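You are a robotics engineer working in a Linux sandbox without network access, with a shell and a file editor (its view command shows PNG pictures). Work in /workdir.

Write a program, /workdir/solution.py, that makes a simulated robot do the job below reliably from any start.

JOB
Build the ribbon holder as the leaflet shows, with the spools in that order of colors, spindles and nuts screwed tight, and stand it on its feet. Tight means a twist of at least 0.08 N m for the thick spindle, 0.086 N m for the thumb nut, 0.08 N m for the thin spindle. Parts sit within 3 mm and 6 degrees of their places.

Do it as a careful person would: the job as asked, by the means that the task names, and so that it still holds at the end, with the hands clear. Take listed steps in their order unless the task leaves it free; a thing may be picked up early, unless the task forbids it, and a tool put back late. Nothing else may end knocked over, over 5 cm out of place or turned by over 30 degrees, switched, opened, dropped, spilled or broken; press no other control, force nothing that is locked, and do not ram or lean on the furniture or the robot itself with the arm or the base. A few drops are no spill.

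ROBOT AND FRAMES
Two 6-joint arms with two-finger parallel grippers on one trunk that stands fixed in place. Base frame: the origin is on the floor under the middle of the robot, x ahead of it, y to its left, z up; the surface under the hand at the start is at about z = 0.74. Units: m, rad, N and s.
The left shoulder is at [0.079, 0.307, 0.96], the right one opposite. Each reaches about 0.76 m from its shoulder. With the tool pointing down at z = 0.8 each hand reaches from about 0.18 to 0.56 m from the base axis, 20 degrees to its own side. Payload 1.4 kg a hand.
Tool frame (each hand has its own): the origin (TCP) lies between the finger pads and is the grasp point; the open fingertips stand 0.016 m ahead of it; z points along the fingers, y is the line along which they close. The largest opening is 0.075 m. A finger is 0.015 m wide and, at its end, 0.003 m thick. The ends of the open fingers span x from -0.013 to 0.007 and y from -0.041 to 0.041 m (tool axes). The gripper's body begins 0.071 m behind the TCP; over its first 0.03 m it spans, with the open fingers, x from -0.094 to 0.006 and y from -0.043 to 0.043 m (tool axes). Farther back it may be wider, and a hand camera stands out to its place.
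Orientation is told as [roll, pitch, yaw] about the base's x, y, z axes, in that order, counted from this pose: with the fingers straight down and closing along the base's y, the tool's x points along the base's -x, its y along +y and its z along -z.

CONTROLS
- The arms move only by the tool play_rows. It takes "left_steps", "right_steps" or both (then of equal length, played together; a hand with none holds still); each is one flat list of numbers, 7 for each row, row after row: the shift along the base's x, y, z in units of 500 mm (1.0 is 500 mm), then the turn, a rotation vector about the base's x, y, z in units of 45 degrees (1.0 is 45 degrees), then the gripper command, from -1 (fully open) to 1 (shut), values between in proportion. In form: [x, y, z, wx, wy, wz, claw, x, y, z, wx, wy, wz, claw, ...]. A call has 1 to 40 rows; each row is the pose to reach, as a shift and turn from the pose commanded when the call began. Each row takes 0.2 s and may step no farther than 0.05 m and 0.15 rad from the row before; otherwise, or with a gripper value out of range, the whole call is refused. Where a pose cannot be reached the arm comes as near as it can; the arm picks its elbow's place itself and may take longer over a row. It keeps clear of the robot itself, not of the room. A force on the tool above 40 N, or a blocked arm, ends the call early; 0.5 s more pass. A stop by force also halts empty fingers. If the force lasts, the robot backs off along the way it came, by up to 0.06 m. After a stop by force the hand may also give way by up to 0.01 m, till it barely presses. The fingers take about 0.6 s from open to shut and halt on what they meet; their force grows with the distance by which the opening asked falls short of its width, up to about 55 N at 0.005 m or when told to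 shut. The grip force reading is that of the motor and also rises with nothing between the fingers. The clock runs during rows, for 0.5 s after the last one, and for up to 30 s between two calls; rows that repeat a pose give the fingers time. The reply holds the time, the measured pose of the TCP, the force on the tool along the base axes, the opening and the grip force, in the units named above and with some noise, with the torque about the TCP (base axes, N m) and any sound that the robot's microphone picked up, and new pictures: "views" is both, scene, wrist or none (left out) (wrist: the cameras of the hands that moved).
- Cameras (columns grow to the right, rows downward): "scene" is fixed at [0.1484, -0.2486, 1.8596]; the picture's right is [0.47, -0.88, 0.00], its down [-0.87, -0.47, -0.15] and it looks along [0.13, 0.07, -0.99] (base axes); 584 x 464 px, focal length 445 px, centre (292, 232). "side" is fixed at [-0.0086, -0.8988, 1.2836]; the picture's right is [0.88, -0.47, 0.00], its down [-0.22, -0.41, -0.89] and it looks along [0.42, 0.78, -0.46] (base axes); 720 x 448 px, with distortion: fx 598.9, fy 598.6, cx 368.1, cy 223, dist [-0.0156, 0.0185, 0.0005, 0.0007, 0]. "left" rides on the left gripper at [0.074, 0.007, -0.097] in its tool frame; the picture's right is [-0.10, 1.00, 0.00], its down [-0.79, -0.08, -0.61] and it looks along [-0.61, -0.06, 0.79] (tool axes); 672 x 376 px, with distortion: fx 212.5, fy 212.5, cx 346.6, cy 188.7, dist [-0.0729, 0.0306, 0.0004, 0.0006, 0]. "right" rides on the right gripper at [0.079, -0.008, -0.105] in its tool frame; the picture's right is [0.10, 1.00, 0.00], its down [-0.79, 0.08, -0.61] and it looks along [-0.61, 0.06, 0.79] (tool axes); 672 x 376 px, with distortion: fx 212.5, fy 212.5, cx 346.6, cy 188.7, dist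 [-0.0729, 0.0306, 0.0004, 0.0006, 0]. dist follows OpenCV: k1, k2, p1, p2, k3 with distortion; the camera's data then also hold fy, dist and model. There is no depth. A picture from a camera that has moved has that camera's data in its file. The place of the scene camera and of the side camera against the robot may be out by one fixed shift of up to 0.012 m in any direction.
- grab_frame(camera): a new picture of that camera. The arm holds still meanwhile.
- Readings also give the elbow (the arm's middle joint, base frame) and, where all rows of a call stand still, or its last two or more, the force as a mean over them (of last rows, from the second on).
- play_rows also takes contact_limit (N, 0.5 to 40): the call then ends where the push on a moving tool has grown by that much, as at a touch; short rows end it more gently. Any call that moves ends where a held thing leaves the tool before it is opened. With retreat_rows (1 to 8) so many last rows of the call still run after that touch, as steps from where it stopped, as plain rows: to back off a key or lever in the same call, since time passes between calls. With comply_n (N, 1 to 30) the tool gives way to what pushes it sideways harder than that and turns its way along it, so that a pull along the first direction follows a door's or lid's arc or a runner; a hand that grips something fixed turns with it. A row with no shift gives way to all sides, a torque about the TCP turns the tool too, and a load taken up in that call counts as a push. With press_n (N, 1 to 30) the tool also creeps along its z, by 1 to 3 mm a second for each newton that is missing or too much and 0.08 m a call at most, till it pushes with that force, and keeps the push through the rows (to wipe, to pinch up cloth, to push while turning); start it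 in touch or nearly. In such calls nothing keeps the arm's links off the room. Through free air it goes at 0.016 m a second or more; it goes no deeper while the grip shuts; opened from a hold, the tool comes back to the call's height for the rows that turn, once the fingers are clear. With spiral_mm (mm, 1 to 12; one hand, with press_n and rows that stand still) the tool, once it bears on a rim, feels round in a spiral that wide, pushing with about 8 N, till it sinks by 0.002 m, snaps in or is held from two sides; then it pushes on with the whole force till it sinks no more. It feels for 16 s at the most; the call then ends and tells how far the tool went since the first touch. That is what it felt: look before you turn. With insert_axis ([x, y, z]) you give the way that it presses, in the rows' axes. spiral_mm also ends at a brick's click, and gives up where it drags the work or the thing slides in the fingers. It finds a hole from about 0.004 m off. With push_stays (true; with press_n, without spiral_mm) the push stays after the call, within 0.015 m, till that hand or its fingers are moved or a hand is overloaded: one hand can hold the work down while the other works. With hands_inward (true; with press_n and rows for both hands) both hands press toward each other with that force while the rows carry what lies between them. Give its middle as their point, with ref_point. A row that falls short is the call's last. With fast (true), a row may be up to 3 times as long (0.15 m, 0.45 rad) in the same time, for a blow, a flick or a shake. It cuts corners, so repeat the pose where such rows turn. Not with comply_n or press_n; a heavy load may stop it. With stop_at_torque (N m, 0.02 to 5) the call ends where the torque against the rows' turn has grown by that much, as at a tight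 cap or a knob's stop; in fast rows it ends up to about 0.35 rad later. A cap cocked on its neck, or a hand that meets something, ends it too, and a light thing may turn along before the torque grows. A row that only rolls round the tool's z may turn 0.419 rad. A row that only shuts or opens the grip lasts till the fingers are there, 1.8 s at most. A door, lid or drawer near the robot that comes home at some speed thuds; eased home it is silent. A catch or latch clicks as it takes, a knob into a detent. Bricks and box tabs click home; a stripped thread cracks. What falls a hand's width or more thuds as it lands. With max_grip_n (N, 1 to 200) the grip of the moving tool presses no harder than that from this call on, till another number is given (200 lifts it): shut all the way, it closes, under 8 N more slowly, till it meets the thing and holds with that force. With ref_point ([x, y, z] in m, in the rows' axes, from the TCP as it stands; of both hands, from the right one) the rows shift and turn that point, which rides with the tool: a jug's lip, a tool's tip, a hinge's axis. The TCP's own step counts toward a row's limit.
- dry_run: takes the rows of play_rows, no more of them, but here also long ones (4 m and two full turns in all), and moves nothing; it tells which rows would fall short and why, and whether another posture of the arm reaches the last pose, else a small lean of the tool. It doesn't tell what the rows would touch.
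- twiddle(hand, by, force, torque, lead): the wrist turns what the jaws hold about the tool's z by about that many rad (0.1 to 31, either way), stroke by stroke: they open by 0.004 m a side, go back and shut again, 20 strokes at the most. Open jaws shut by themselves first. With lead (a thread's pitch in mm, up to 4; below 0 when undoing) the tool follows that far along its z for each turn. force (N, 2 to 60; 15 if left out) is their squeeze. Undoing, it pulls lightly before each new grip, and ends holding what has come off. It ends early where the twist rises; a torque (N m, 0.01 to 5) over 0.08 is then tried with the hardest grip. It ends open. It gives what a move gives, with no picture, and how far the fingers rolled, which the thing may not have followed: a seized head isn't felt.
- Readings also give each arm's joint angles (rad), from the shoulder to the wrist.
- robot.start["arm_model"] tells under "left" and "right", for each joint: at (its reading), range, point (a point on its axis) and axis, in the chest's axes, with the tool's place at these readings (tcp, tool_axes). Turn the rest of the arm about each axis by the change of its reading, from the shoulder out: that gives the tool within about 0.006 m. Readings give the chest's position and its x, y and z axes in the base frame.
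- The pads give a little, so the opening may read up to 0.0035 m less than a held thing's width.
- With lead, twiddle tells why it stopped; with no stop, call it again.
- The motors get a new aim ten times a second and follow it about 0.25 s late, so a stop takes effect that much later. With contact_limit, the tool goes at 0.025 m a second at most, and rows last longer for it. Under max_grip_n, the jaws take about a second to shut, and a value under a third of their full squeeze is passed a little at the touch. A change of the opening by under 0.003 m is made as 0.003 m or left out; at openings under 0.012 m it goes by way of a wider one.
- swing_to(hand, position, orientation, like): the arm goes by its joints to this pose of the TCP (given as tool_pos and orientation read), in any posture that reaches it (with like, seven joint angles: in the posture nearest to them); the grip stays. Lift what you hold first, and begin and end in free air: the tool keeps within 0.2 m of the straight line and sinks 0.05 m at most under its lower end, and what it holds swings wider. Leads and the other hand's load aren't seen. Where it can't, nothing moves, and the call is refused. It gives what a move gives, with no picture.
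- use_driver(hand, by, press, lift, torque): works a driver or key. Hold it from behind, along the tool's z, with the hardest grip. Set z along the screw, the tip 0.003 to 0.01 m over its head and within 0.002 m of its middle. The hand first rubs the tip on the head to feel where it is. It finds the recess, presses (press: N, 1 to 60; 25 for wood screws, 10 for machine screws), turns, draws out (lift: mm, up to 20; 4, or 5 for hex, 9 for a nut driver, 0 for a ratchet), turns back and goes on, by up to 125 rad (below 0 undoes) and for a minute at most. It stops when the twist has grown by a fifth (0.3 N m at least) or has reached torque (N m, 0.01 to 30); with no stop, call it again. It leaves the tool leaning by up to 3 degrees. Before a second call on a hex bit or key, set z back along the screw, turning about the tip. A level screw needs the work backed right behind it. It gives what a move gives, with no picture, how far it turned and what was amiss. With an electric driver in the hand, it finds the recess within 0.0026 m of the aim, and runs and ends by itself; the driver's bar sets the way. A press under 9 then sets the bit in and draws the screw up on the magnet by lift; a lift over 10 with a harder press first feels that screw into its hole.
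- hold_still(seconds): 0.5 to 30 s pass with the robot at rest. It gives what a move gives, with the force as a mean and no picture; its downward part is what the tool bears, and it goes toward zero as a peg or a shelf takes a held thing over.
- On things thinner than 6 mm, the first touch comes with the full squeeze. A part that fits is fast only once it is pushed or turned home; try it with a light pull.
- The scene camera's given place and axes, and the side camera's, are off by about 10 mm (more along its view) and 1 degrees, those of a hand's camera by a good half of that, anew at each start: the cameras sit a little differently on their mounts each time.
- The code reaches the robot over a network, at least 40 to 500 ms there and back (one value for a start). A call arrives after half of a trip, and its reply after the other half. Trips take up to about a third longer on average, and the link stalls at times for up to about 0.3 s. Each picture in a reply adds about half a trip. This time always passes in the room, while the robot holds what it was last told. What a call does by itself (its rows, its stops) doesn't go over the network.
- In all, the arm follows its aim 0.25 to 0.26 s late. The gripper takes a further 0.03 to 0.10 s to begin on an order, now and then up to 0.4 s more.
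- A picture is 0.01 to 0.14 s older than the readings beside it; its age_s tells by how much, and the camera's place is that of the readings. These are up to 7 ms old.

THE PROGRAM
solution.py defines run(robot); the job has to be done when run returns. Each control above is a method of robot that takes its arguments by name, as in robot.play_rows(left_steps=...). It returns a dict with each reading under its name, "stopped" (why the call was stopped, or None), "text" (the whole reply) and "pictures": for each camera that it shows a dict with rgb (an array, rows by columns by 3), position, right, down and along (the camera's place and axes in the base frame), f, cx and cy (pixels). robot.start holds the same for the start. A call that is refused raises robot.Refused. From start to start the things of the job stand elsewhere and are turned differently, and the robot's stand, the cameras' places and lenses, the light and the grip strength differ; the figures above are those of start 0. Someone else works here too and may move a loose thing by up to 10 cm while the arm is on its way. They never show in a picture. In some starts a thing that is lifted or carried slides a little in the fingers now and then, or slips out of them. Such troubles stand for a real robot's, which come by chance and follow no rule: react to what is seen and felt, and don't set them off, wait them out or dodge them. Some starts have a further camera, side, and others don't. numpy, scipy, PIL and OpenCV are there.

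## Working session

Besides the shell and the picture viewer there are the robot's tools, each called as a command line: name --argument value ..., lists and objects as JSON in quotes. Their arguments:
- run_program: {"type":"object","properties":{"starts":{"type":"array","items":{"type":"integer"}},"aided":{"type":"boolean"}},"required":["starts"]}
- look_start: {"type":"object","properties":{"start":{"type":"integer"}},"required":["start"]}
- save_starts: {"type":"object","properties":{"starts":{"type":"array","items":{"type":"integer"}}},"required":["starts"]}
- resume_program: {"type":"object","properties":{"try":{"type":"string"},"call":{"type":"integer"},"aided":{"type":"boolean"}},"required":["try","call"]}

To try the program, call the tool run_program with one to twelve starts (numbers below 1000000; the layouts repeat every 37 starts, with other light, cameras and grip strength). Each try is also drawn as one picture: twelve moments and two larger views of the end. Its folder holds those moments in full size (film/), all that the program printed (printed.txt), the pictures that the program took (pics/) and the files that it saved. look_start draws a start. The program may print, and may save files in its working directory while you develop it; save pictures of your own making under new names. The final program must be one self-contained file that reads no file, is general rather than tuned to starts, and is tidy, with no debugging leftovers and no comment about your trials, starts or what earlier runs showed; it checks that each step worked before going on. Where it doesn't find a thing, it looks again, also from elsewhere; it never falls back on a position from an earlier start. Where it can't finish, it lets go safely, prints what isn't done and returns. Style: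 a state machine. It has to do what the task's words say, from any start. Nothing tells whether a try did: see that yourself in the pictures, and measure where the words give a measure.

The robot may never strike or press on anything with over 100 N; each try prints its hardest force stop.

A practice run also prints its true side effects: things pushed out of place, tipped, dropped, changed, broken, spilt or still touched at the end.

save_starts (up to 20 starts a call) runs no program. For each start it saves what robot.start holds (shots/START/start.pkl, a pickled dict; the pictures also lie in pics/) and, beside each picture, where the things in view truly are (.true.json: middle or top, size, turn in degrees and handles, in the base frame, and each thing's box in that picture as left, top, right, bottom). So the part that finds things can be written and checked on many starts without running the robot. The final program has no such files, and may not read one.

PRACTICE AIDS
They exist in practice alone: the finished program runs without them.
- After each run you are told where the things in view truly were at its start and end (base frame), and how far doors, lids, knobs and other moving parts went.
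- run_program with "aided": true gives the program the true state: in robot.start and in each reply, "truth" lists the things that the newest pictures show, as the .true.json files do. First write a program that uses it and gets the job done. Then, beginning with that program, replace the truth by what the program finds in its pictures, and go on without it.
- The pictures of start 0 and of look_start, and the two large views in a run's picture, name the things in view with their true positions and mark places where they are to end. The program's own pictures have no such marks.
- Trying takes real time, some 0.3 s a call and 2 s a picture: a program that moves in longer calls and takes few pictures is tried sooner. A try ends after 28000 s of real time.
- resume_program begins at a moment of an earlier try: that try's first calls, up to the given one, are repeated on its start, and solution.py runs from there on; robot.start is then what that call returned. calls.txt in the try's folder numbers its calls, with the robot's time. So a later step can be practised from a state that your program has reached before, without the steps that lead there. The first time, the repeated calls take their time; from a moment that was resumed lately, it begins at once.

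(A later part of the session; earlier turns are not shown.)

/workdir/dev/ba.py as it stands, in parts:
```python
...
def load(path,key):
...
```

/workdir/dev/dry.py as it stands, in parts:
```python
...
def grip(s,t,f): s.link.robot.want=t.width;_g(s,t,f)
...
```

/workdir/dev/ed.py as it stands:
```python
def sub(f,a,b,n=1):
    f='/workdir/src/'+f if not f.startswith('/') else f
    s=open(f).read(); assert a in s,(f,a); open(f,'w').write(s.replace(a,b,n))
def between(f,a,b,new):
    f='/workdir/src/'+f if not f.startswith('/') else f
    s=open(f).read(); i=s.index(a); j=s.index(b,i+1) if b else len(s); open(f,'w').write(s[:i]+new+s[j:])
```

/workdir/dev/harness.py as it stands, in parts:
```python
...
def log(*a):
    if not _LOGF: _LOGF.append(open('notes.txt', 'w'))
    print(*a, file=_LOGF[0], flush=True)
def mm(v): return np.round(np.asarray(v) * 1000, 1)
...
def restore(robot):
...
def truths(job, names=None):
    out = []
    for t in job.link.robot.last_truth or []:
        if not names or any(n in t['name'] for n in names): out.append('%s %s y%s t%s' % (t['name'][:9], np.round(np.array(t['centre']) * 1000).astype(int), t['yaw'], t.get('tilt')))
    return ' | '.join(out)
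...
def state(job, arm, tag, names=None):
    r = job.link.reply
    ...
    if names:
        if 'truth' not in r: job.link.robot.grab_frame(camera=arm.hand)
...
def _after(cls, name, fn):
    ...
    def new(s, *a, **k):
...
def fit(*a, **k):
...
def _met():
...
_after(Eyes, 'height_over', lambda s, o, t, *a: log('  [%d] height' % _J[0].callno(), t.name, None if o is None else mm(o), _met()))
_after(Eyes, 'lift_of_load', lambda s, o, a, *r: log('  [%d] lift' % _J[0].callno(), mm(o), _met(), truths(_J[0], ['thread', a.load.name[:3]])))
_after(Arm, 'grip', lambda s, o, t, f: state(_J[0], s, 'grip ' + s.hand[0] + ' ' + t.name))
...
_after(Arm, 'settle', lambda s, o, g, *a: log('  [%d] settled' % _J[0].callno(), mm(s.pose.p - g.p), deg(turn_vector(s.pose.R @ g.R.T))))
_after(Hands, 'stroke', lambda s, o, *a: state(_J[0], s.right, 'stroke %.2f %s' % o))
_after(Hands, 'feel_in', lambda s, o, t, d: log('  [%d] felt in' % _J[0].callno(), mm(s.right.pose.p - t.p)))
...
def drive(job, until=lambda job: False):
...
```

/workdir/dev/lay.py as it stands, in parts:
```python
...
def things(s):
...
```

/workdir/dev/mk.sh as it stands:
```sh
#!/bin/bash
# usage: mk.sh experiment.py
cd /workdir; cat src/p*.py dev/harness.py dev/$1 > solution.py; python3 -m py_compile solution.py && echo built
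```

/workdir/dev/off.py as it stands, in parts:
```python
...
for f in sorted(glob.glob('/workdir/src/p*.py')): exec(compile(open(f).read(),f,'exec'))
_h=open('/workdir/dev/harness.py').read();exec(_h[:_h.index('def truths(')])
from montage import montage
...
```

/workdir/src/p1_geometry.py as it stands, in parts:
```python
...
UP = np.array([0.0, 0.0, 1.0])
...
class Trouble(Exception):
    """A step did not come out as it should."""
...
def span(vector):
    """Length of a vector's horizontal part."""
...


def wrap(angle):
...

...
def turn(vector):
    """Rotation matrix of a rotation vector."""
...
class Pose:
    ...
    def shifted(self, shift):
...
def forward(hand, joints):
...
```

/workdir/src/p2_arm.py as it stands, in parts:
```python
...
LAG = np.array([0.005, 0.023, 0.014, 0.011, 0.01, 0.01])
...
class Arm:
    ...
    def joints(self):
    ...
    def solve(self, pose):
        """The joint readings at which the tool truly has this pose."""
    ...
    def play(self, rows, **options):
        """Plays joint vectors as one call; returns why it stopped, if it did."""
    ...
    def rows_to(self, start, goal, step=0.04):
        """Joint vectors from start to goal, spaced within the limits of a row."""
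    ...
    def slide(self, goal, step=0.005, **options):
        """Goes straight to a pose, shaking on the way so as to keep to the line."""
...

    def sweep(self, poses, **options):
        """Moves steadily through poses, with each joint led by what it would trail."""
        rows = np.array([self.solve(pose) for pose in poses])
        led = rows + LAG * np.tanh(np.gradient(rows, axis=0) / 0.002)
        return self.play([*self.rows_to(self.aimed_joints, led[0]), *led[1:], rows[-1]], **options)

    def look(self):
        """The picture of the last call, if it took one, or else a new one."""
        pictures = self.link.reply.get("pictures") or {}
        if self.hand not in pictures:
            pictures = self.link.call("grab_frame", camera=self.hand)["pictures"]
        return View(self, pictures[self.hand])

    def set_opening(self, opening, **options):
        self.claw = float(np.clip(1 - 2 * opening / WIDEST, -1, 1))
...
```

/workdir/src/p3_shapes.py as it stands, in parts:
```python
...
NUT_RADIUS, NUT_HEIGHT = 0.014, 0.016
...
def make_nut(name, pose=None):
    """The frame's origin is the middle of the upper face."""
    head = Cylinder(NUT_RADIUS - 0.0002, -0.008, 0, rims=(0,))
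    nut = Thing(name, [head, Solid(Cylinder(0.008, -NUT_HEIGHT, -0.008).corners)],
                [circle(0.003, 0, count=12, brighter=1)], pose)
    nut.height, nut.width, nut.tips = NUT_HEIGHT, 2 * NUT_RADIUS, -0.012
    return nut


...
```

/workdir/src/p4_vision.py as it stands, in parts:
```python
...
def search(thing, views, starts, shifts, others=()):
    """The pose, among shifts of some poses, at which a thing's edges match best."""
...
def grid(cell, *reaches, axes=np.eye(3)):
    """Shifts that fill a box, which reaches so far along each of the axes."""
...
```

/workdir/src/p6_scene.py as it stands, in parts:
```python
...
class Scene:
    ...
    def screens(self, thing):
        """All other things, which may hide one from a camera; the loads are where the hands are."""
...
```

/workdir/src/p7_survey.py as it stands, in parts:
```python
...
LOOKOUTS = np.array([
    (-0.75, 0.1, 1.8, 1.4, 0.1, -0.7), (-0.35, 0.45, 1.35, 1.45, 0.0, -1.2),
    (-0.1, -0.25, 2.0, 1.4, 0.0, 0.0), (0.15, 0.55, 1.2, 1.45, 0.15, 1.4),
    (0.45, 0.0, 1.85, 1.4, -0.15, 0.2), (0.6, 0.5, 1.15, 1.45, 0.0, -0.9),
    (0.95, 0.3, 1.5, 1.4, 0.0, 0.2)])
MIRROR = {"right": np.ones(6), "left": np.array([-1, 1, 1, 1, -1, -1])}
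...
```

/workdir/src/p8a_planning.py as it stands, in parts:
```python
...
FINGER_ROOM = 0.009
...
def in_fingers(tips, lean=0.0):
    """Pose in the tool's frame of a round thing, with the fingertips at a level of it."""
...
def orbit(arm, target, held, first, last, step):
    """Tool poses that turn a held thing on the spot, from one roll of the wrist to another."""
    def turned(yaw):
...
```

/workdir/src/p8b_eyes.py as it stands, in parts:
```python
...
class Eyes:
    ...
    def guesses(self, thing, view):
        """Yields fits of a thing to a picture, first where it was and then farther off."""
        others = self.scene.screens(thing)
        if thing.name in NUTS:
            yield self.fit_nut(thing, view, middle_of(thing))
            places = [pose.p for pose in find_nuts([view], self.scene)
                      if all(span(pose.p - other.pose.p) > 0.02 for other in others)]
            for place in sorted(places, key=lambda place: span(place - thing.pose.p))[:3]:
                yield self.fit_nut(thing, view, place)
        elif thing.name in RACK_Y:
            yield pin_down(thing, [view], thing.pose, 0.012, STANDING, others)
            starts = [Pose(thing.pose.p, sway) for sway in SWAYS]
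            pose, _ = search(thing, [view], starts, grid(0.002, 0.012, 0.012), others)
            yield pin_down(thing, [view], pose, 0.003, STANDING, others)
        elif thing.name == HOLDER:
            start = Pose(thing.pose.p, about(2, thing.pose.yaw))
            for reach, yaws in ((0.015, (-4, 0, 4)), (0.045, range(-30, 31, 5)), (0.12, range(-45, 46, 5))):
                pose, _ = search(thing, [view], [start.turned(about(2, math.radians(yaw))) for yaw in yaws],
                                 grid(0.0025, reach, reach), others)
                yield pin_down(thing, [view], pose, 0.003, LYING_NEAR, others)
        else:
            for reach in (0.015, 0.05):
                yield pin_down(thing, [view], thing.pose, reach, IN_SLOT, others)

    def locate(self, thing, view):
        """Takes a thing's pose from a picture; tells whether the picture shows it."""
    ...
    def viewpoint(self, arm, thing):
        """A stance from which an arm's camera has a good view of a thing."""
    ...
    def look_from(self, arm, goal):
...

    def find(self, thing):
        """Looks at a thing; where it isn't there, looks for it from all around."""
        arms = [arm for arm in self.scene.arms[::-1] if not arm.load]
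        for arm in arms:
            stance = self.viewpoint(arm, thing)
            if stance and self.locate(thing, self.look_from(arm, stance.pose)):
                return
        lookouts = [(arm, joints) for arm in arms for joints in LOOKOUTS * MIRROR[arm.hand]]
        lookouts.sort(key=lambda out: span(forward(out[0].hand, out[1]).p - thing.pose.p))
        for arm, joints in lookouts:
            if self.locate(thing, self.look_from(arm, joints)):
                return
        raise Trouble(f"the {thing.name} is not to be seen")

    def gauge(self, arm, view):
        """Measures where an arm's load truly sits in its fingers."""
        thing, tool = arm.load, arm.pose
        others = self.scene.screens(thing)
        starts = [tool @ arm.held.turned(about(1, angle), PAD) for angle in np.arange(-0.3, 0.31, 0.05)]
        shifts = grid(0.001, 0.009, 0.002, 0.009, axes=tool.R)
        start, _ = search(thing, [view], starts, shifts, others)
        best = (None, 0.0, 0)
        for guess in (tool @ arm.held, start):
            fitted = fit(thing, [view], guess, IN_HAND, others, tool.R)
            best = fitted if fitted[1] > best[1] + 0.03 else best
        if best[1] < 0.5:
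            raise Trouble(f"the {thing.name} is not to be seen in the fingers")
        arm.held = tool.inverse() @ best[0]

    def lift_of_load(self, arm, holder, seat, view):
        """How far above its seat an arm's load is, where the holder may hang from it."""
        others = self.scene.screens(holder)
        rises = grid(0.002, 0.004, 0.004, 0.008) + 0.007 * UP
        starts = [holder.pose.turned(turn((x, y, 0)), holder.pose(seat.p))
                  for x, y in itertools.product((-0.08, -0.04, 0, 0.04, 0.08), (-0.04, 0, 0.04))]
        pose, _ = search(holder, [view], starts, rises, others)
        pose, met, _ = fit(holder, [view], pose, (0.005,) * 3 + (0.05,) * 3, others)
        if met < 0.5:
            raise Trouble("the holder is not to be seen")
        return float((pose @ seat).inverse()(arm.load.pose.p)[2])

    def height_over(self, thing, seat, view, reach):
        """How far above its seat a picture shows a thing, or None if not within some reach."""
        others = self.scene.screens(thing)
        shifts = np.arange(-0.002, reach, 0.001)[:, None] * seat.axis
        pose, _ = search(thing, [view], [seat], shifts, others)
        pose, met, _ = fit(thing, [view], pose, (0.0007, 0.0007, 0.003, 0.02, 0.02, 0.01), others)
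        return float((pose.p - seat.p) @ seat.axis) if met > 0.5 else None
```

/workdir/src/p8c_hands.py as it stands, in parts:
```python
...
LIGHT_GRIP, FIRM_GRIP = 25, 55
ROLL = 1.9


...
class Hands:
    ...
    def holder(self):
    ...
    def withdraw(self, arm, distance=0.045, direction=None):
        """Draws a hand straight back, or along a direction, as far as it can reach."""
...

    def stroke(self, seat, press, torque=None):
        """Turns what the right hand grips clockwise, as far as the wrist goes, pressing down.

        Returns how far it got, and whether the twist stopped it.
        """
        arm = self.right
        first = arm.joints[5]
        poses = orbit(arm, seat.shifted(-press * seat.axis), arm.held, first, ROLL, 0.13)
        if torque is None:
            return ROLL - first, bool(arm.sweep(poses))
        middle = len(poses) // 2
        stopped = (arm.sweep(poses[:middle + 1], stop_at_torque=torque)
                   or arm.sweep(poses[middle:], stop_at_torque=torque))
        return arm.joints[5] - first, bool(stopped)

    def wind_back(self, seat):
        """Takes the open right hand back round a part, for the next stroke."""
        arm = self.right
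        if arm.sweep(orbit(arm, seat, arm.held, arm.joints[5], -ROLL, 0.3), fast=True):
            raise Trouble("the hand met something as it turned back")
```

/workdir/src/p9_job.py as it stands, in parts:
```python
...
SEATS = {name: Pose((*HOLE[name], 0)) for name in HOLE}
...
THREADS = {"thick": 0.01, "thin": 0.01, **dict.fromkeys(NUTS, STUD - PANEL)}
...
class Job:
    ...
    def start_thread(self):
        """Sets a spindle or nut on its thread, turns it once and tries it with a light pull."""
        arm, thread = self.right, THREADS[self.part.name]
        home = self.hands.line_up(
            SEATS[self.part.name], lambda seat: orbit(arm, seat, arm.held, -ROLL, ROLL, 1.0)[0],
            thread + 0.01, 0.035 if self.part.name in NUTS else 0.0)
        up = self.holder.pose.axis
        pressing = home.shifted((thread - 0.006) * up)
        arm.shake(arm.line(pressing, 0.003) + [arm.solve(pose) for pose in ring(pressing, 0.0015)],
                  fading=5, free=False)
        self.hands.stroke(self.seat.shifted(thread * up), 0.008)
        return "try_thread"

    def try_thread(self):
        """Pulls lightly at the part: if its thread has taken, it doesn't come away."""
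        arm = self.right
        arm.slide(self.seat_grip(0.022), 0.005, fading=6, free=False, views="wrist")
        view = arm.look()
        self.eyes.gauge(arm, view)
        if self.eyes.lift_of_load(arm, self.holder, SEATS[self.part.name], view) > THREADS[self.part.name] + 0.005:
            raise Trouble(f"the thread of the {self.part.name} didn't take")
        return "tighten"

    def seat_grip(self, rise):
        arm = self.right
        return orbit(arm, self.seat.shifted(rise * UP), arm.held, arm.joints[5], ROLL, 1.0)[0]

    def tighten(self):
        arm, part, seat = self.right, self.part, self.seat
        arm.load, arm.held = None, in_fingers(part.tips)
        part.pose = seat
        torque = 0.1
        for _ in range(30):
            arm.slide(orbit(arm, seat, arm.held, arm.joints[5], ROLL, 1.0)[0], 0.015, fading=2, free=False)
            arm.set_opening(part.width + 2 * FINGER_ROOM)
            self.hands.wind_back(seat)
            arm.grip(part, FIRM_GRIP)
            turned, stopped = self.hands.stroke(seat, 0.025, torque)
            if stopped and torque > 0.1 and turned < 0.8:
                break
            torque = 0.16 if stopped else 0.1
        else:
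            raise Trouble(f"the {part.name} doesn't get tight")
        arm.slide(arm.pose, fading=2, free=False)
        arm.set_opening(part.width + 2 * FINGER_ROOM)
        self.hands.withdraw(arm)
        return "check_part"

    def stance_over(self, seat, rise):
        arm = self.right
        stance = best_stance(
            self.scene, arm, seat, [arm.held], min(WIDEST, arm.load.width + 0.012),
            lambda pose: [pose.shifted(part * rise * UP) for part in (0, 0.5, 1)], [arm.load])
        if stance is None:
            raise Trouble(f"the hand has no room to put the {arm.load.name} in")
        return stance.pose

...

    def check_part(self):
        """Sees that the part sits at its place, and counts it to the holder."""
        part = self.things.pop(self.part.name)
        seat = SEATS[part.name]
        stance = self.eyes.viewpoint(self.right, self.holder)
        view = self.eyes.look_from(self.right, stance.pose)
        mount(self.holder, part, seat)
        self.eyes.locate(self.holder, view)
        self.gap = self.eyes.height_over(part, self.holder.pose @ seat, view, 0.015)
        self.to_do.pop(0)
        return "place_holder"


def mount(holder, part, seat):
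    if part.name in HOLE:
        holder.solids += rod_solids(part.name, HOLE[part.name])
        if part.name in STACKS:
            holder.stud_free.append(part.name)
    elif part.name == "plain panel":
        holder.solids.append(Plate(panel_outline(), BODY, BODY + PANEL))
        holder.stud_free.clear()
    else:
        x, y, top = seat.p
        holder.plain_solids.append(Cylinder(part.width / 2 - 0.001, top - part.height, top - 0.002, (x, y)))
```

```bash
cd /workdir/dev; python3 - <<'E'
from ed import *
between('p8c_hands.py','    def stroke(','    def wind_back(','''    def stroke(self, seat, press, last=ROLL, **options):
        """Turns what the right hand grips clockwise, up to some roll of the wrist.

        The hand presses by aiming some way below the seat. Tells whether the
        turn was stopped; a stop on torque only works within half a turn.
        """
        arm = self.right
        poses = orbit(arm, seat.shifted(-press * seat.axis), arm.held, arm.joints[5], last, 0.13)
        middle = len(poses) // 2
        pieces = (poses[:middle + 1], poses[middle:]) if len(poses) > 20 else (poses,)
        return any(arm.sweep(piece, **options) for piece in pieces)

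''')
between('p8c_hands.py','    def wind_back(',None,'''    def ease(self, seat, **options):
        """Takes the press off the part that the right hand grips."""
        arm = self.right
        pose = orbit(arm, seat, arm.held, arm.joints[5], ROLL, 1.0)[0]
        arm.slide(pose, 0.015, fading=2, free=False, **options)

    def regrip(self, part, seat):
        """Takes the right hand back round a part, for the next stroke."""
        arm = self.right
        arm.set_opening(part.width + 2 * FINGER_ROOM)
        if arm.sweep(orbit(arm, seat, arm.held, arm.joints[5], -ROLL, 0.3), fast=True):
            raise Trouble("the hand met something as it turned back")
        arm.grip(part, FIRM_GRIP)
''')
sub('p8c_hands.py','ROLL = 1.9\n','ROLL, PRESS = 1.9, 0.032\n')
between('p9_job.py','    def try_thread(','    def stance_over(','''    def try_thread(self):
        """Pulls lightly at the part: if its thread has taken, it doesn't come away."""
        arm, name = self.right, self.part.name
        self.hands.ease(self.seat.shifted((THREADS[name] + 0.012) * UP), views="wrist")
        view = arm.look()
        self.eyes.gauge(arm, view)
        if self.eyes.lift_of_load(arm, self.holder, SEATS[name], view) > THREADS[name] + 0.005:
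            raise Trouble(f"the thread of the {name} didn't take")
        self.hands.ease(self.seat.shifted(THREADS[name] * UP))
        return "tighten"

    def tighten(self):
        """Screws the part down until the holder turns along with it.

        Pressed on the board as it is, that takes about twice the twist asked for.
        """
        arm, part, seat = self.right, self.part, self.seat
        arm.load, arm.held, part.pose = None, in_fingers(part.tips), seat
        for _ in range(32):
            yaw = self.holder.pose.yaw
            self.hands.regrip(part, seat)
            stopped = self.hands.stroke(seat, PRESS, stop_at_torque=0.06)
            if stopped:
                self.hands.stroke(seat, PRESS, min(arm.joints[5] + 0.4, ROLL + 0.1))
            self.hands.ease(seat, views="wrist")
            if not self.eyes.locate(self.holder, arm.look()):
                continue
            if span(self.seat.p - seat.p) > 0.003:
                part.pose = seat = self.seat
            if wrap(yaw - self.holder.pose.yaw) > (0.07 if stopped else 0.35):
                arm.set_opening(part.width + 2 * FINGER_ROOM)
                self.hands.withdraw(arm)
                return "check_part"
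        raise Trouble(f"the {part.name} doesn't get tight")

''')
sub('p3_shapes.py','2 * NUT_RADIUS, -0.012','2 * NUT_RADIUS, -0.0105')
sub('/workdir/dev/harness.py',"""lambda s, o, *a: state(_J[0], s.right, 'stroke %.2f %s' % o))""","""lambda s, o, *a, **k: state(_J[0], s.right, 'stroke %s' % o))
_after(Hands, 'ease', lambda s, o, *a, **k: k and log('       ', truths(_J[0], ['thread', _J[0].to_do[0][:4].strip()])))""")
E
cat > y1.py <<'E'
def experiment(robot):
    job=restore(robot)
    n=[0]
    def lim(s,o,*a,**k):
        n[0]+=1
        if n[0]>5 and job.to_do[0]=='thick': raise RuntimeError('no stop')
        if n[0]>32: raise RuntimeError('no stop')
    _after(Hands,'stroke',lim)
    job.right.held=in_fingers(job.part.tips); job.hands.ease(job.seat,views='wrist'); job.eyes.locate(job.holder,job.right.look())
    drive(job,lambda j:j.to_do[0]=='orange')
E
./mk.sh y1.py
```

```text
built
```

resume_program --try "021_start0" --call 126 --aided true

```text
start 0: the program ran to its end; ended at 452 s after 21 calls; force stops 0; side effects: ribbon thick is still touched; picture: runs/024_start0/film.png
truly, at the start (base frame, m): threaded end panel middle [0.416, -0.16, 0.755], turned -91.0 degrees; broad ribbon spool middle [0.468, -0.015, 0.765], turned -87.0 degrees; broad ribbon spool middle [0.299, -0.114, 0.765], turned -2.0 degrees; broad ribbon spool middle [0.43, 0.249, 0.765], turned 138.0 degrees; narrow ribbon spool middle [0.546, -0.08, 0.759], turned 7.0 degrees; narrow ribbon spool middle [0.244, 0.266, 0.758], turned 164.0 degrees; narrow ribbon spool middle [0.492, 0.067, 0.759], turned 159.0 degrees; narrow ribbon spool middle [0.556, 0.148, 0.759], turned 87.0 degrees; narrow ribbon spool middle [0.404, 0.118, 0.759], turned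 -105.0 degrees; cross rail middle [0.3, -0.518, 0.815], turned -91.0 degrees; plain end panel middle [0.431, -0.46, 0.794], turned -91.0 degrees; thick spindle middle [0.302, -0.418, 0.822], turned -91.0 degrees; thumb nut middle [0.548, -0.222, 0.757], turned 29.0 degrees; thin spindle middle [0.301, -0.468, 0.822], turned -91.0 degrees; thumb nut middle [0.495, -0.415, 0.757], turned 100.0 degrees; ribbon holder project board middle [0.431, -0.16, 0.752], turned -91.0 degrees
truly, at the end (base frame, m): threaded end panel middle [0.466, -0.232, 0.755], turned 152.0 degrees; broad ribbon spool middle [0.468, -0.015, 0.765], turned -87.0 degrees; broad ribbon spool middle [0.297, -0.106, 0.765], turned 9.0 degrees; broad ribbon spool middle [0.43, 0.249, 0.765], turned 138.0 degrees; narrow ribbon spool middle [0.546, -0.08, 0.759], turned 7.0 degrees; narrow ribbon spool middle [0.244, 0.266, 0.758], turned 164.0 degrees; narrow ribbon spool middle [0.492, 0.067, 0.759], turned 159.0 degrees; narrow ribbon spool middle [0.556, 0.148, 0.759], turned 87.0 degrees; narrow ribbon spool middle [0.404, 0.118, 0.759], turned -105.0 degrees; cross rail middle [0.3, -0.518, 0.815], turned -91.0 degrees; plain end panel middle [0.431, -0.46, 0.794], turned -91.0 degrees; thick spindle middle [0.427, -0.22, 0.82], turned -57.0 degrees; thumb nut middle [0.568, -0.277, 0.757], turned 157.0 degrees; thin spindle middle [0.301, -0.468, 0.822], turned -91.0 degrees; thumb nut middle [0.495, -0.415, 0.757], turned 100.0 degrees; ribbon holder project board middle [0.431, -0.16, 0.752], turned -91.0 degrees
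EXC RuntimeError('no stop')
```

```bash
cd /workdir; cat runs/024_start0/notes.txt | cut -c1-230 | head -24
```

```text
RESUMED /workdir/runs/021_start0/ck/0085_tighten_00271.7_0.425_0.443.pkl 126
        threaded  [ 409 -162  756] y-81.0 t1 | thick spi [ 424 -200  821] y163.0 t1
  [127] locate r threaded panel True [ 398.7 -163.6  762.7] yaw 8.7 tilt [0.1 0.1] 0.34/86 0.93/86 TRUE [ 409 -162  756] y-81.0 t1
  [130] grip r thick t 403.3 [ 416.7 -204.1  864.7] yaw -46.8 tilt [-0.3  0.9] roll -108.6 aim-p [-1.6 -0.2 -2.1] open 20.5 F [ 1.   0.4 -0.3] Mz -0.02
   [132] SAYS ['stopped in row 10 (right hand): the torque grew by the amount asked; the commanded pose is now the measured one']
  [132] stroke True t 411.0 [ 424.6 -210.5  863.5] yaw 135.7 tilt [-1.4 -4.6] roll 56.7 aim-p [0. 0. 0.] open 20.7 F [-1.4  0.  -0.6] Mz -0.06
  [133] stroke False t 412.9 [ 426.  -213.4  861.8] yaw 116.5 tilt [-3.  -4.4] roll 75.1 aim-p [-15.2  14.  -32.4] open 20.7 F [ 0.4 -4.8 16.1] Mz 0.4
        threaded  [ 475 -201  755] y-178.0 t0 | thick spi [ 436 -211  820] y-27.0 t0
  [134] locate r threaded panel False [ 398.7 -163.6  762.7] yaw 8.7 tilt [0.1 0.1] 0.17/89 0.23/96 0.32/117 TRUE [ 475 -201  755] y-178.0 t0
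  [137] grip r thick t 422.5 [ 417.  -203.3  859.8] yaw -45.6 tilt [-0.4 -0.1] roll -109.5 aim-p [-2.1 -1.1  2.7] open 20.5 F [ 0.5 -0.1  0.8] Mz -0.03
   [139] SAYS ['stopped in row 8 (right hand): the torque grew by the amount asked; the commanded pose is now the measured one']
  [139] stroke True t 430.3 [ 382.4 -198.8  859.7] yaw 156.7 tilt [1.4 5.5] roll 38.3 aim-p [0. 0. 0.] open 20.7 F [-0.7  0.3  0.5] Mz -0.07
  [140] stroke False t 432.2 [ 389.3 -193.   857.7] yaw 136.1 tilt [2.6 4.4] roll 57.5 aim-p [ 22.8  -6.8 -26.4] open 20.7 F [-2.8  0.  14.7] Mz 0.29
        threaded  [ 373 -208  756] y0.0 t1 | thick spi [ 413 -199  820] y151.0 t1
  [141] locate r threaded panel False [ 398.7 -163.6  762.7] yaw 8.7 tilt [0.1 0.1] 0.13/139 0.18/136 0.24/75 TRUE [ 373 -208  756] y0.0 t1
  [144] grip r thick t 441.5 [ 415.7 -206.1  860.3] yaw -46.2 tilt [0.2 0.5] roll -109.6 aim-p [-0.8  1.8  2.3] open 20.2 F [2.6 0.8 0.1] Mz -0.05
   [146] SAYS ['stopped in row 13 (right hand): the torque grew by the amount asked; the commanded pose is now the measured one']
  [146] stroke True t 449.8 [ 411.6 -208.7  858. ] yaw 119.0 tilt [-0.9 -1.7] roll 72.8 aim-p [0. 0. 0.] open 20.3 F [-3.1 -0.7  0.4] Mz -0.04
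  [147] stroke False t 451.7 [ 414.4 -207.1  856.5] yaw 100.8 tilt [-1.5 -1.5] roll 91.0 aim-p [ -2.4   8.  -26.3] open 20.3 F [-2.  -3.8 12.5] Mz 0.36
Traceback (most recent call last):
  File "solution.py", line 2144, in run
    try: experiment(Recorder(robot))
         ~~~~~~~~~~^^^^^^^^^^^^^^^^^
  File "solution.py", line 2156, in experiment
```

```bash
cd /workdir/dev; cat > y2.py <<'E'
def experiment(robot):
    job=restore(robot); arm=job.right; H=job.hands; part=job.part
    arm.load=None; arm.held=in_fingers(part.tips); H.ease(job.seat,views='wrist'); job.eyes.locate(job.holder,arm.look()); seat=job.seat; part.pose=seat
    H.regrip(part,seat); N=['thread','thick']
    def press(d=PRESS):
        arm.play([arm.solve(orbit(arm, seat.shifted(-d*UP), arm.held, arm.joints[5], ROLL, 1.0)[0])]*2)
    def go(by,step,still,tq,tag,d=PRESS):
        P=orbit(arm, seat.shifted(-d*UP), arm.held, arm.joints[5], arm.joints[5]+by, step)
        rows=[arm.solve(p) for p in P]
        arm.play(rows[:1]*still+rows[1:],stop_at_torque=tq,views='wrist'); state(job,arm,tag+' lag %s'%mm(arm.aimed_joints-arm.joints),N)
    press(); go(1.35,0.13,0,0.06,'free')
    go(0.6,0.13,0,0.06,'home')
    for tag,step,still,tq,pre in (('A',0.13,0,0.06,1),('B',0.13,4,0.06,1),('C',0.04,0,0.06,1),('D',0.13,1,0.06,0),('E',0.13,4,0.06,0),('F',0.04,4,0.12,1),('G',0.04,4,0.2,1)):
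        H.ease(seat,views='wrist'); job.eyes.locate(job.holder,arm.look()); seat=job.seat
        if arm.joints[5]>1.2: H.regrip(part,seat)
        if pre: press()
        go(0.55,step,still,tq,tag)
E
./mk.sh y2.py
```

```text
built
```

resume_program --try "021_start0" --call 126 --aided true

```text
start 0: the program ran to its end; ended at 451 s after 26 calls; force stops 0; side effects: ribbon thick is still touched; picture: runs/025_start0/film.png
truly, at the start (base frame, m): threaded end panel middle [0.416, -0.16, 0.755], turned -91.0 degrees; broad ribbon spool middle [0.468, -0.015, 0.765], turned -87.0 degrees; broad ribbon spool middle [0.299, -0.114, 0.765], turned -2.0 degrees; broad ribbon spool middle [0.43, 0.249, 0.765], turned 138.0 degrees; narrow ribbon spool middle [0.546, -0.08, 0.759], turned 7.0 degrees; narrow ribbon spool middle [0.244, 0.266, 0.758], turned 164.0 degrees; narrow ribbon spool middle [0.492, 0.067, 0.759], turned 159.0 degrees; narrow ribbon spool middle [0.556, 0.148, 0.759], turned 87.0 degrees; narrow ribbon spool middle [0.404, 0.118, 0.759], turned -105.0 degrees; cross rail middle [0.3, -0.518, 0.815], turned -91.0 degrees; plain end panel middle [0.431, -0.46, 0.794], turned -91.0 degrees; thick spindle middle [0.302, -0.418, 0.822], turned -91.0 degrees; thumb nut middle [0.548, -0.222, 0.757], turned 29.0 degrees; thin spindle middle [0.301, -0.468, 0.822], turned -91.0 degrees; thumb nut middle [0.495, -0.415, 0.757], turned 100.0 degrees; ribbon holder project board middle [0.431, -0.16, 0.752], turned -91.0 degrees
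truly, at the end (base frame, m): threaded end panel middle [0.493, -0.232, 0.756], turned 166.0 degrees; broad ribbon spool middle [0.468, -0.015, 0.765], turned -87.0 degrees; broad ribbon spool middle [0.299, -0.114, 0.765], turned -2.0 degrees; broad ribbon spool middle [0.43, 0.249, 0.765], turned 138.0 degrees; narrow ribbon spool middle [0.546, -0.08, 0.759], turned 7.0 degrees; narrow ribbon spool middle [0.244, 0.266, 0.758], turned 164.0 degrees; narrow ribbon spool middle [0.492, 0.067, 0.759], turned 159.0 degrees; narrow ribbon spool middle [0.556, 0.148, 0.759], turned 87.0 degrees; narrow ribbon spool middle [0.404, 0.118, 0.759], turned -105.0 degrees; cross rail middle [0.3, -0.518, 0.815], turned -91.0 degrees; plain end panel middle [0.431, -0.46, 0.794], turned -91.0 degrees; thick spindle middle [0.451, -0.23, 0.82], turned -43.0 degrees; thumb nut middle [0.569, -0.289, 0.757], turned 64.0 degrees; thin spindle middle [0.301, -0.468, 0.822], turned -91.0 degrees; thumb nut middle [0.495, -0.415, 0.757], turned 100.0 degrees; ribbon holder project board middle [0.431, -0.16, 0.752], turned -91.0 degrees
```

```bash
cd /workdir; cat runs/025_start0/notes.txt | grep -v locate | sed 's/(right hand): the torque.*//' | cut -c1-230 | head -50
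```

```text
RESUMED /workdir/runs/021_start0/ck/0085_tighten_00271.7_0.425_0.443.pkl 126
        threaded  [ 408 -162  756] y-81.0 t1 | thick spi [ 423 -200  821] y163.0 t1
  [130] grip r thick t 403.3 [ 415.5 -204.4  864.6] yaw -46.9 tilt [-0.2  1. ] roll -108.5 aim-p [-0.7 -0.2 -2.1] open 20.5 F [ 0.5  0.3 -0.4] Mz -0.06
  [132] free lag [ -8.   56.9  43.  -88.7 -16.6  30.5] t 409.3 [ 411.3 -205.6  862.1] yaw -124.5 tilt [-0.6 -0.8] roll -32.8 aim-p [ -0.6   0.7 -31.9] open 20.7 F [-1.9 -0.4 11.3] Mz 0.09
        threaded  [ 409 -163  755] y-82.0 t0 | thick spi [ 422 -201  820] y86.0 t0
   [133] SAYS ['stopped in row 5 
  [133] home lag [0. 0. 0. 0. 0. 0.] t 411.2 [ 410.2 -205.1  863.6] yaw -145.5 tilt [ 0.  -0.9] roll -13.9 aim-p [0. 0. 0.] open 20.5 F [1.  0.6 2.8] Mz -0.1
        threaded  [ 410 -163  755] y-84.0 t0 | thick spi [ 422 -202  820] y67.0 t0
        threaded  [ 410 -165  755] y-82.0 t0 | thick spi [ 424 -203  820] y69.0 t0
   [136] SAYS ['stopped in row 3 
  [136] A lag [0. 0. 0. 0. 0. 0.] t 415.3 [ 411.1 -207.2  863.4] yaw -145.8 tilt [ 0.2 -1.4] roll -14.0 aim-p [0. 0. 0.] open 20.5 F [-0.4  0.2  1.7] Mz -0.09
        threaded  [ 411 -166  755] y-82.0 t0 | thick spi [ 424 -204  820] y69.0 t0
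        threaded  [ 411 -167  755] y-81.0 t1 | thick spi [ 426 -205  820] y70.0 t1
  [139] B lag [ -3.8  63.4  34.6 -67.7  -7.5  90.4] t 421.5 [ 413.2 -210.   861.3] yaw -173.8 tilt [ 0.  -1.8] roll 10.6 aim-p [ -2.3   3.2 -31.7] open 20.5 F [-2.1 -0.1 14.3] Mz 0.29
        threaded  [ 432 -167  755] y-109.0 t0 | thick spi [ 427 -207  820] y42.0 t0
        threaded  [ 433 -168  755] y-108.0 t0 | thick spi [ 428 -208  820] y43.0 t0
   [142] SAYS ['stopped in row 4 
  [142] C lag [0. 0. 0. 0. 0. 0.] t 426.3 [ 415.8 -210.2  863.2] yaw -173.0 tilt [-0.3 -0.9] roll 9.9 aim-p [0. 0. 0.] open 20.5 F [0.6 0.2 2.2] Mz 0.03
        threaded  [ 433 -167  755] y-108.0 t0 | thick spi [ 428 -208  820] y42.0 t0
        threaded  [ 433 -167  755] y-108.0 t0 | thick spi [ 429 -208  820] y42.0 t1
   [144] SAYS ['stopped in row 3 
  [144] D lag [0. 0. 0. 0. 0. 0.] t 429.2 [ 415.2 -210.1  863.2] yaw -174.1 tilt [ 0.1 -1.2] roll 10.8 aim-p [0. 0. 0.] open 20.5 F [-3.1 -0.3  0.2] Mz -0.02
        threaded  [ 434 -168  755] y-109.0 t0 | thick spi [ 429 -208  820] y42.0 t0
        threaded  [ 434 -168  755] y-109.0 t0 | thick spi [ 429 -209  820] y42.0 t0
  [146] E lag [ -3.   46.3  66.  -80.8  -6.6  84.2] t 434.3 [ 421.2 -211.   861.1] yaw 156.8 tilt [-0.  -1.9] roll 36.7 aim-p [ -5.8   1.8 -32.3] open 20.5 F [ 2.1 -1.3 17.1] Mz 0.32
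        threaded  [ 458 -177  755] y-137.0 t0 | thick spi [ 434 -211  820] y14.0 t0
        threaded  [ 459 -178  755] y-138.0 t0 | thick spi [ 435 -211  820] y13.0 t0
  [149] F lag [  9.3  53.4  65.  -59.2 -17.7  76.8] t 442.3 [ 434.8 -216.9  861.3] yaw 127.0 tilt [-0.4 -3. ] roll 63.4 aim-p [-12.1   6.3 -34.1] open 20.7 F [ 2.4 -2.2 18.1] Mz 0.32
        threaded  [ 486 -202  756] y-167.0 t1 | thick spi [ 448 -220  820] y-16.0 t1
        threaded  [ 484 -201  755] y-166.0 t0 | thick spi [ 447 -219  820] y-15.0 t0
  [152] G lag [ 18.9  60.1  53.2 -73.4 -18.6  86.5] t 450.9 [ 440.  -225.3  861.3] yaw 100.2 tilt [-1.1 -2.2] roll 88.2 aim-p [ -5.5  10.  -33.8] open 20.9 F [ 2.5 -4.8 19.1] Mz 0.44
        threaded  [ 493 -232  756] y166.0 t1 | thick spi [ 451 -230  820] y-43.0 t1
```

```bash
cd /workdir/dev; python3 - <<'E'
from ed import *
between('p2_arm.py','    def sweep(','    def look(','''    def sweep(self, poses, **options):
        """Moves steadily through poses, with each joint led by what it would trail.

        A stop on torque takes its axis from a call's first row, so the way to
        the first pose is then a call of its own.
        """
        rows = np.array([self.solve(pose) for pose in poses])
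        led = rows + LAG * np.tanh(np.gradient(rows, axis=0) / 0.002)
        start = self.rows_to(self.aimed_joints, led[0])
        if "stop_at_torque" in options:
            return self.play(start) or self.play([*led[1:], rows[-1]], **options)
        return self.play([*start, *led[1:], rows[-1]], **options)

''')
between('p8c_hands.py','    def stroke(','    def ease(','''    def stroke(self, seat, press, **options):
        """Turns what the right hand grips clockwise, as far as the wrist goes.

        The hand presses by aiming some way below the seat. Tells whether the
        turn was stopped.
        """
        arm = self.right
        poses = orbit(arm, seat.shifted(-press * seat.axis), arm.held, arm.joints[5], ROLL, 0.13)
        return bool(arm.sweep(poses, **options))

''')
between('p9_job.py','    def tighten(','    def stance_over(','''    def tighten(self):
        """Screws the part down until the twist stops a fresh stroke at once.

        Pressed on the board as it is, the holder only turns along at a far
        greater twist than is asked for, so that too shows the part tight.
        """
        arm, part, seat = self.right, self.part, self.seat
        arm.load, arm.held, part.pose = None, in_fingers(part.tips), seat
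        stopped = False
        for _ in range(32):
            home, yaw = stopped, self.holder.pose.yaw
            self.hands.regrip(part, seat)
            stopped = self.hands.stroke(seat, PRESS, stop_at_torque=0.13 if home else 0.09)
            self.hands.ease(seat, views="wrist")
            seen = self.eyes.locate(self.holder, arm.look())
            if span(self.seat.p - seat.p) > 0.003:
                part.pose = seat = self.seat
            turned_along = not seen or wrap(yaw - self.holder.pose.yaw) > 0.35
            if turned_along or (home and stopped and arm.joints[5] < 0.6 - ROLL):
                arm.set_opening(part.width + 2 * FINGER_ROOM)
                self.hands.withdraw(arm)
                return "check_part"
        raise Trouble(f"the {part.name} doesn't get tight")

''')
sub('p8b_eyes.py','''            for reach, yaws in ((0.015, (-4, 0, 4)), (0.045, range(-30, 31, 5)), (0.12, range(-45, 46, 5))):
''','''            for reach, yaws in ((0.015, (-4, 0, 4)), (0.045, range(-30, 31, 5)),
                                (0.12, range(-45, 46, 5)), (0.1, range(50, 311, 5))):
''')
E
cat > y1.py <<'E'
def experiment(robot):
    job=restore(robot); arm=job.right; H=job.hands; part=job.part
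    n=[0]
    def lim(s,o,*a,**k):
        n[0]+=1
        if n[0]>6 and job.to_do[0]=='thick': raise RuntimeError('no stop')
        if n[0]>32: raise RuntimeError('no stop')
    _after(Hands,'stroke',lim)
    arm.load=None; arm.held=in_fingers(part.tips); H.ease(job.seat,views='wrist'); job.eyes.locate(job.holder,arm.look()); seat=job.seat
    arm.sweep(orbit(arm,seat.shifted(-0.02*UP),arm.held,arm.joints[5],arm.joints[5]-1.85,0.13)); H.ease(job.seat,views='wrist')
    drive(job,lambda j:j.to_do[0]=='orange')
E
./mk.sh y1.py
```

```text
built
```

resume_program --try "021_start0" --call 126 --aided true

```text
start 0: the program ran to its end; ended at 479 s after 32 calls; force stops 0; side effects: ribbon thin is still touched; picture: runs/026_start0/film.png
truly, at the start (base frame, m): threaded end panel middle [0.416, -0.16, 0.755], turned -91.0 degrees; broad ribbon spool middle [0.468, -0.015, 0.765], turned -87.0 degrees; broad ribbon spool middle [0.299, -0.114, 0.765], turned -2.0 degrees; broad ribbon spool middle [0.43, 0.249, 0.765], turned 138.0 degrees; narrow ribbon spool middle [0.546, -0.08, 0.759], turned 7.0 degrees; narrow ribbon spool middle [0.244, 0.266, 0.758], turned 164.0 degrees; narrow ribbon spool middle [0.492, 0.067, 0.759], turned 159.0 degrees; narrow ribbon spool middle [0.556, 0.148, 0.759], turned 87.0 degrees; narrow ribbon spool middle [0.404, 0.118, 0.759], turned -105.0 degrees; cross rail middle [0.3, -0.518, 0.815], turned -91.0 degrees; plain end panel middle [0.431, -0.46, 0.794], turned -91.0 degrees; thick spindle middle [0.302, -0.418, 0.822], turned -91.0 degrees; thumb nut middle [0.548, -0.222, 0.757], turned 29.0 degrees; thin spindle middle [0.301, -0.468, 0.822], turned -91.0 degrees; thumb nut middle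 [0.495, -0.415, 0.757], turned 100.0 degrees; ribbon holder project board middle [0.431, -0.16, 0.752], turned -91.0 degrees
truly, at the end (base frame, m): threaded end panel middle [0.39, -0.162, 0.772], turned -89.0 degrees; broad ribbon spool middle [0.468, -0.015, 0.765], turned -87.0 degrees; broad ribbon spool middle [0.299, -0.114, 0.765], turned -2.0 degrees; broad ribbon spool middle [0.43, 0.249, 0.765], turned 138.0 degrees; narrow ribbon spool middle [0.546, -0.08, 0.759], turned 7.0 degrees; narrow ribbon spool middle [0.244, 0.266, 0.758], turned 164.0 degrees; narrow ribbon spool middle [0.492, 0.067, 0.759], turned 159.0 degrees; narrow ribbon spool middle [0.556, 0.148, 0.759], turned 87.0 degrees; narrow ribbon spool middle [0.404, 0.118, 0.759], turned -105.0 degrees; cross rail middle [0.3, -0.518, 0.815], turned -91.0 degrees; plain end panel middle [0.431, -0.46, 0.794], turned -91.0 degrees; thick spindle middle [0.4, -0.201, 0.836], turned 62.0 degrees; thumb nut middle [0.548, -0.222, 0.757], turned 29.0 degrees; thin spindle middle [0.399, -0.121, 0.842], turned 112.0 degrees; thumb nut middle [0.495, -0.415, 0.757], turned 100.0 degrees; ribbon holder project board middle [0.431, -0.16, 0.752], turned -91.0 degrees
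EXC Trouble('the holder is not to be seen')
```

```bash
cd /workdir; cat runs/026_start0/notes.txt | sed 's/(right hand): the torque.*//' | cut -c1-200 | head -50
```

```text
RESUMED /workdir/runs/021_start0/ck/0085_tighten_00271.7_0.425_0.443.pkl 126
        threaded  [ 408 -162  756] y-81.0 t1 | thick spi [ 423 -200  821] y163.0 t1
  [127] locate r threaded panel True [ 398.7 -163.8  762.6] yaw 8.3 tilt [0.1 0.1] 0.32/104 0.76/104 TRUE [ 408 -162  756] y-81.0 t1
        threaded  [ 407 -164  757] y-80.0 t1 | thick spi [ 423 -202  822] y-85.0 t1
  [132] grip r thick t 408.3 [ 414.8 -204.2  865.3] yaw -46.9 tilt [-0.1  1.2] roll -108.5 aim-p [-0.  -0.4 -2.8] open 20.5 F [-0.2  0.6 -0.4] Mz 0.0
   [134] SAYS ['stopped in row 28 
  [134] stroke True t 415.7 [ 411.8 -203.1  863.6] yaw 113.9 tilt [-0.6 -1.6] roll 78.4 aim-p [0. 0. 0.] open 20.5 F [-2.3  0.8  1. ] Mz -0.07
        threaded  [ 402 -164  756] y-76.0 t1 | thick spi [ 421 -201  821] y78.0 t1
  [135] locate r threaded panel True [ 392.6 -165.9  762.2] yaw 13.5 tilt [0.1 0.1] 0.90/87 TRUE [ 402 -164  756] y-76.0 t1
  [138] grip r thick t 423.1 [ 414.6 -206.6  860.5] yaw -45.2 tilt [-0.3  0.5] roll -110.4 aim-p [-0.   2.1  2. ] open 20.5 F [-0.8  0.2 -0.3] Mz -0.02
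   [140] SAYS ['stopped in row 3 
  [140] stroke True t 425.2 [ 417.8 -205.8  860.3] yaw -49.5 tilt [-0.9 -0.6] roll -105.5 aim-p [0. 0. 0.] open 20.5 F [3.1 2.1 2.2] Mz -0.12
        threaded  [ 405 -163  755] y-75.0 t0 | thick spi [ 423 -199  820] y77.0 t0
  [141] locate r threaded panel True [ 394.7 -163.6  762.1] yaw 14.8 tilt [0.3 0.1] 0.71/113 TRUE [ 405 -163  755] y-75.0 t0
=== call 143 time 430.4 cpu 1 NEXT check_part ['thick']
  [146] locate r threaded panel True [ 394.8 -162.8  761.4] yaw 15.1 tilt [0.2 0.4] 0.78/238 TRUE [ 405 -163  755] y-75.0 t0
  [146] height thick None 0.00/0
=== call 146 time 436.1 cpu 2 NEXT place_holder ['thin']
=== call 146 time 436.1 cpu 2 NEXT take_part ['thin']
  [149] locate r thin True [ 291.  -467.5  762.1] yaw -1.2 tilt [-0.3  0.4] 0.87/98 TRUE [ 301 -468  822] y-91.0 t0
  [151] grip r thin t 450.2 [ 291.7 -469.6  863.3] yaw -106.1 tilt [-0.3  0.2] roll -97.9 aim-p [-0.5 -0.2 -0.7] open 12.8 F [-0.9 -0.3  0. ] Mz 0.02
=== call 152 time 452.3 cpu 2 NEXT start_thread ['thin']
  [154] gauge thin [ -2.7  -0.3 100.8] axis [-0.0009 -0.0011 -1.    ] 0.80/71 0.57/69
  [154] locate r threaded panel True [ 395.1 -163.9  761.3] yaw 14.8 tilt [0.1 0.5] 0.74/228 TRUE [ 405 -163  755] y-75.0 t0
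  [155] settled [-0.4  0.9 -0.7] [ 0.4 -0.2 -0.1]
  [157] stroke False t 477.5 [ 393.5 -117.7  866.6] yaw 97.3 tilt [0.3 1.2] roll 107.9 aim-p [ 0.2 -2.9 -2.4] open 12.8 F [1.8 1.4 0.2] Mz 0.03
=== call 157 time 477.5 cpu 4 NEXT try_thread ['thin']
        threaded  [ 390 -162  772] y-89.0 t1 | thin spin [ 399 -121  842] y112.0 t1
  [158] gauge thin [ -2.6  -0.6 100.2] axis [ 0.0008  0.0009 -1.    ] 0.70/71 0.72/69
Traceback (most recent call last):
  File "solution.py", line 2150, in run
    try: experiment(Recorder(robot))
         ~~~~~~~~~~^^^^^^^^^^^^^^^^^
  File "solution.py", line 2163, in experiment
    drive(job,lambda j:j.to_do[0]=='orange')
    ~~~~~^^^^^^^^^^^^^^^^^^^^^^^^^^^^^^^^^^^
  File "solution.py", line 2147, in drive
    else: job.state = getattr(job, job.state)()
                      ~~~~~~~~~~~~~~~~~~~~~~~^^
  File "solution.py", line 1944, in try_thread
    if self.eyes.lift_of_load(arm, self.holder, SEATS[name], view) > THREADS[name] + 0.005:
       ~~~~~~~~~~~~~~~~~~~~~~^^^^^^^^^^^^^^^^^^^^^^^^^^^^^^^^^^^^^
  File "solution.py", line 2119, in new
    out = old(s, *a, **k); fn(s, out, *a, **k); return out
  File "solution.py", line 1563, in lift_of_load
    raise Trouble("the holder is not to be seen")
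<run_path>.Trouble: the holder is not to be seen
```

```bash
cd /workdir/dev; python3 - <<'E'
from ed import *
between('p8b_eyes.py','    def lift_of_load(','    def height_over(','''    def lift_of_holder(self, holder, seat, view):
        """How far a picture shows the holder lifted off the board, at a seat that it hangs from."""
        others, centre = self.scene.screens(holder), holder.pose(seat.p)
        starts = [holder.pose.turned(turn(vector), centre) for vector in itertools.product(
            (-0.06, 0, 0.06), (-0.06, 0, 0.06), np.arange(-0.42, 0.15, 0.06))]
        pose, _ = search(holder, [view], starts, grid(0.002, 0.006, 0.006, 0.01) + 0.008 * UP, others)
        pose, met, _ = fit(holder, [view], pose, (0.005,) * 3 + (0.05,) * 3, others)
        if met < 0.5:
            raise Trouble("the holder is not to be seen")
        return float(pose(seat.p)[2] - centre[2])

''')
between('p9_job.py','    def try_thread(','    def tighten(','''    def try_thread(self):
        """Pulls lightly at the part: if its thread has taken, the holder comes along."""
        arm, level = self.right, self.right.pose @ self.right.held
        seat = self.seat.shifted((level.p[2] - self.seat.p[2]) * UP)
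        for rise in (0.01, 0.017, 0.024):
            self.hands.ease(seat.shifted(rise * UP), views="wrist")
            risen = (arm.pose @ arm.held).p[2] - level.p[2]
            if risen > 0.007:
                break
        if self.eyes.lift_of_holder(self.holder, SEATS[self.part.name], arm.look()) < risen / 2:
            raise Trouble(f"the thread of the {self.part.name} didn't take")
        self.hands.ease(seat.shifted(-0.002 * UP), views="wrist")
        self.eyes.locate(self.holder, arm.look())
        return "tighten"

''')
sub('p9_job.py','self.hands.stroke(self.seat.shifted(thread * up), 0.008)','self.hands.stroke(self.seat.shifted(thread * up), 0.016)')
sub('p9_job.py','0.13 if home','0.15 if home')
between('p9_job.py','    def check_part(','\n\ndef mount(','''    def check_part(self):
        """Sees that the part sits at its place, and counts it to the holder."""
        part, seat = self.part, SEATS[self.part.name]
        view = self.eyes.find(self.holder)
        gap = self.eyes.height_over(part, self.holder.pose @ seat, view, 0.015)
        log('GAP', part.name, gap)
        mount(self.holder, self.things.pop(self.to_do.pop(0)), seat)
        return "place_holder"
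''')
between('p8b_eyes.py','    def find(','    def gauge(','''    def outlooks(self, thing):
        """Yields arms with goals from which to look for a thing, the likeliest first."""
        arms = [arm for arm in self.scene.arms[::-1] if not arm.load]
        for arm in arms:
            stance = self.viewpoint(arm, thing)
            if stance:
                yield arm, stance.pose
        yield from sorted(((arm, joints) for arm in arms for joints in LOOKOUTS * MIRROR[arm.hand]),
                          key=lambda out: span(forward(out[0].hand, out[1]).p - thing.pose.p))

    def find(self, thing):
        """Looks at a thing, or for it from all around; returns the view that shows it."""
        for arm, goal in self.outlooks(thing):
            view = self.look_from(arm, goal)
            if self.locate(thing, view):
                return view
        raise Trouble(f"the {thing.name} is not to be seen")

''')
sub('/workdir/dev/harness.py',"""_after(Eyes, 'lift_of_load', lambda s, o, a, *r: log('  [%d] lift' % _J[0].callno(), mm(o), _met(), truths(_J[0], ['thread', a.load.name[:3]])))""","""_after(Eyes, 'lift_of_holder', lambda s, o, *r: log('  [%d] lift' % _J[0].callno(), mm(o), _met()))""")
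sub('/workdir/dev/harness.py',"""        if not names or any(n in t['name'] for n in names): out""","""        if not names or any(n in t['name'] for n in names): out""")
E
cat > y1.py <<'E'
def experiment(robot):
    job=restore(robot)
    drive(job,lambda j:j.to_do[0]=='plain panel')
E
./mk.sh y1.py; ls ../runs/026_start0/ck
```

```text
built
0143_check_part_00430.4_0.416_0.442.pkl
0146_place_holder_00436.1_0.408_0.442.pkl
0146_take_part_00436.1_0.408_0.442.pkl
0152_start_thread_00452.3_0.299_0.442.pkl
0157_try_thread_00477.5_0.405_0.442.pkl
```

resume_program --try "026_start0" --call 143 --aided true

```text
start 0: the program ran to its end; ended at 811 s after 150 calls; force stops 0; side effects: none; picture: runs/027_start0/film.png
truly, at the start (base frame, m): threaded end panel middle [0.416, -0.16, 0.755], turned -91.0 degrees; broad ribbon spool middle [0.468, -0.015, 0.765], turned -87.0 degrees; broad ribbon spool middle [0.299, -0.114, 0.765], turned -2.0 degrees; broad ribbon spool middle [0.43, 0.249, 0.765], turned 138.0 degrees; narrow ribbon spool middle [0.546, -0.08, 0.759], turned 7.0 degrees; narrow ribbon spool middle [0.244, 0.266, 0.758], turned 164.0 degrees; narrow ribbon spool middle [0.492, 0.067, 0.759], turned 159.0 degrees; narrow ribbon spool middle [0.556, 0.148, 0.759], turned 87.0 degrees; narrow ribbon spool middle [0.404, 0.118, 0.759], turned -105.0 degrees; cross rail middle [0.3, -0.518, 0.815], turned -91.0 degrees; plain end panel middle [0.431, -0.46, 0.794], turned -91.0 degrees; thick spindle middle [0.302, -0.418, 0.822], turned -91.0 degrees; thumb nut middle [0.548, -0.222, 0.757], turned 29.0 degrees; thin spindle middle [0.301, -0.468, 0.822], turned -91.0 degrees; thumb nut middle [0.495, -0.415, 0.757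], turned 100.0 degrees; ribbon holder project board middle [0.431, -0.16, 0.752], turned -91.0 degrees
truly, at the end (base frame, m): threaded end panel middle [0.402, -0.164, 0.755], turned -76.0 degrees; broad ribbon spool middle [0.468, -0.015, 0.765], turned -87.0 degrees; broad ribbon spool middle [0.299, -0.114, 0.765], turned -2.0 degrees; broad ribbon spool middle [0.43, 0.249, 0.765], turned 138.0 degrees; narrow ribbon spool middle [0.401, -0.123, 0.771], turned -12.0 degrees; narrow ribbon spool middle [0.244, 0.266, 0.758], turned 164.0 degrees; narrow ribbon spool middle [0.492, 0.067, 0.759], turned 159.0 degrees; narrow ribbon spool middle [0.556, 0.148, 0.759], turned 87.0 degrees; narrow ribbon spool middle [0.404, 0.118, 0.759], turned -105.0 degrees; cross rail middle [0.374, -0.171, 0.813], turned -32.0 degrees; plain end panel middle [0.431, -0.46, 0.794], turned -91.0 degrees; thick spindle middle [0.42, -0.201, 0.82], turned 75.0 degrees; thumb nut middle [0.548, -0.222, 0.757], turned 29.0 degrees; thin spindle middle [0.401, -0.123, 0.82], turned -21.0 degrees; thumb nut middle [0.495, -0.415, 0.757], turned 100.0 degrees
EXC Trouble('the orange is not where it seemed to be')
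```

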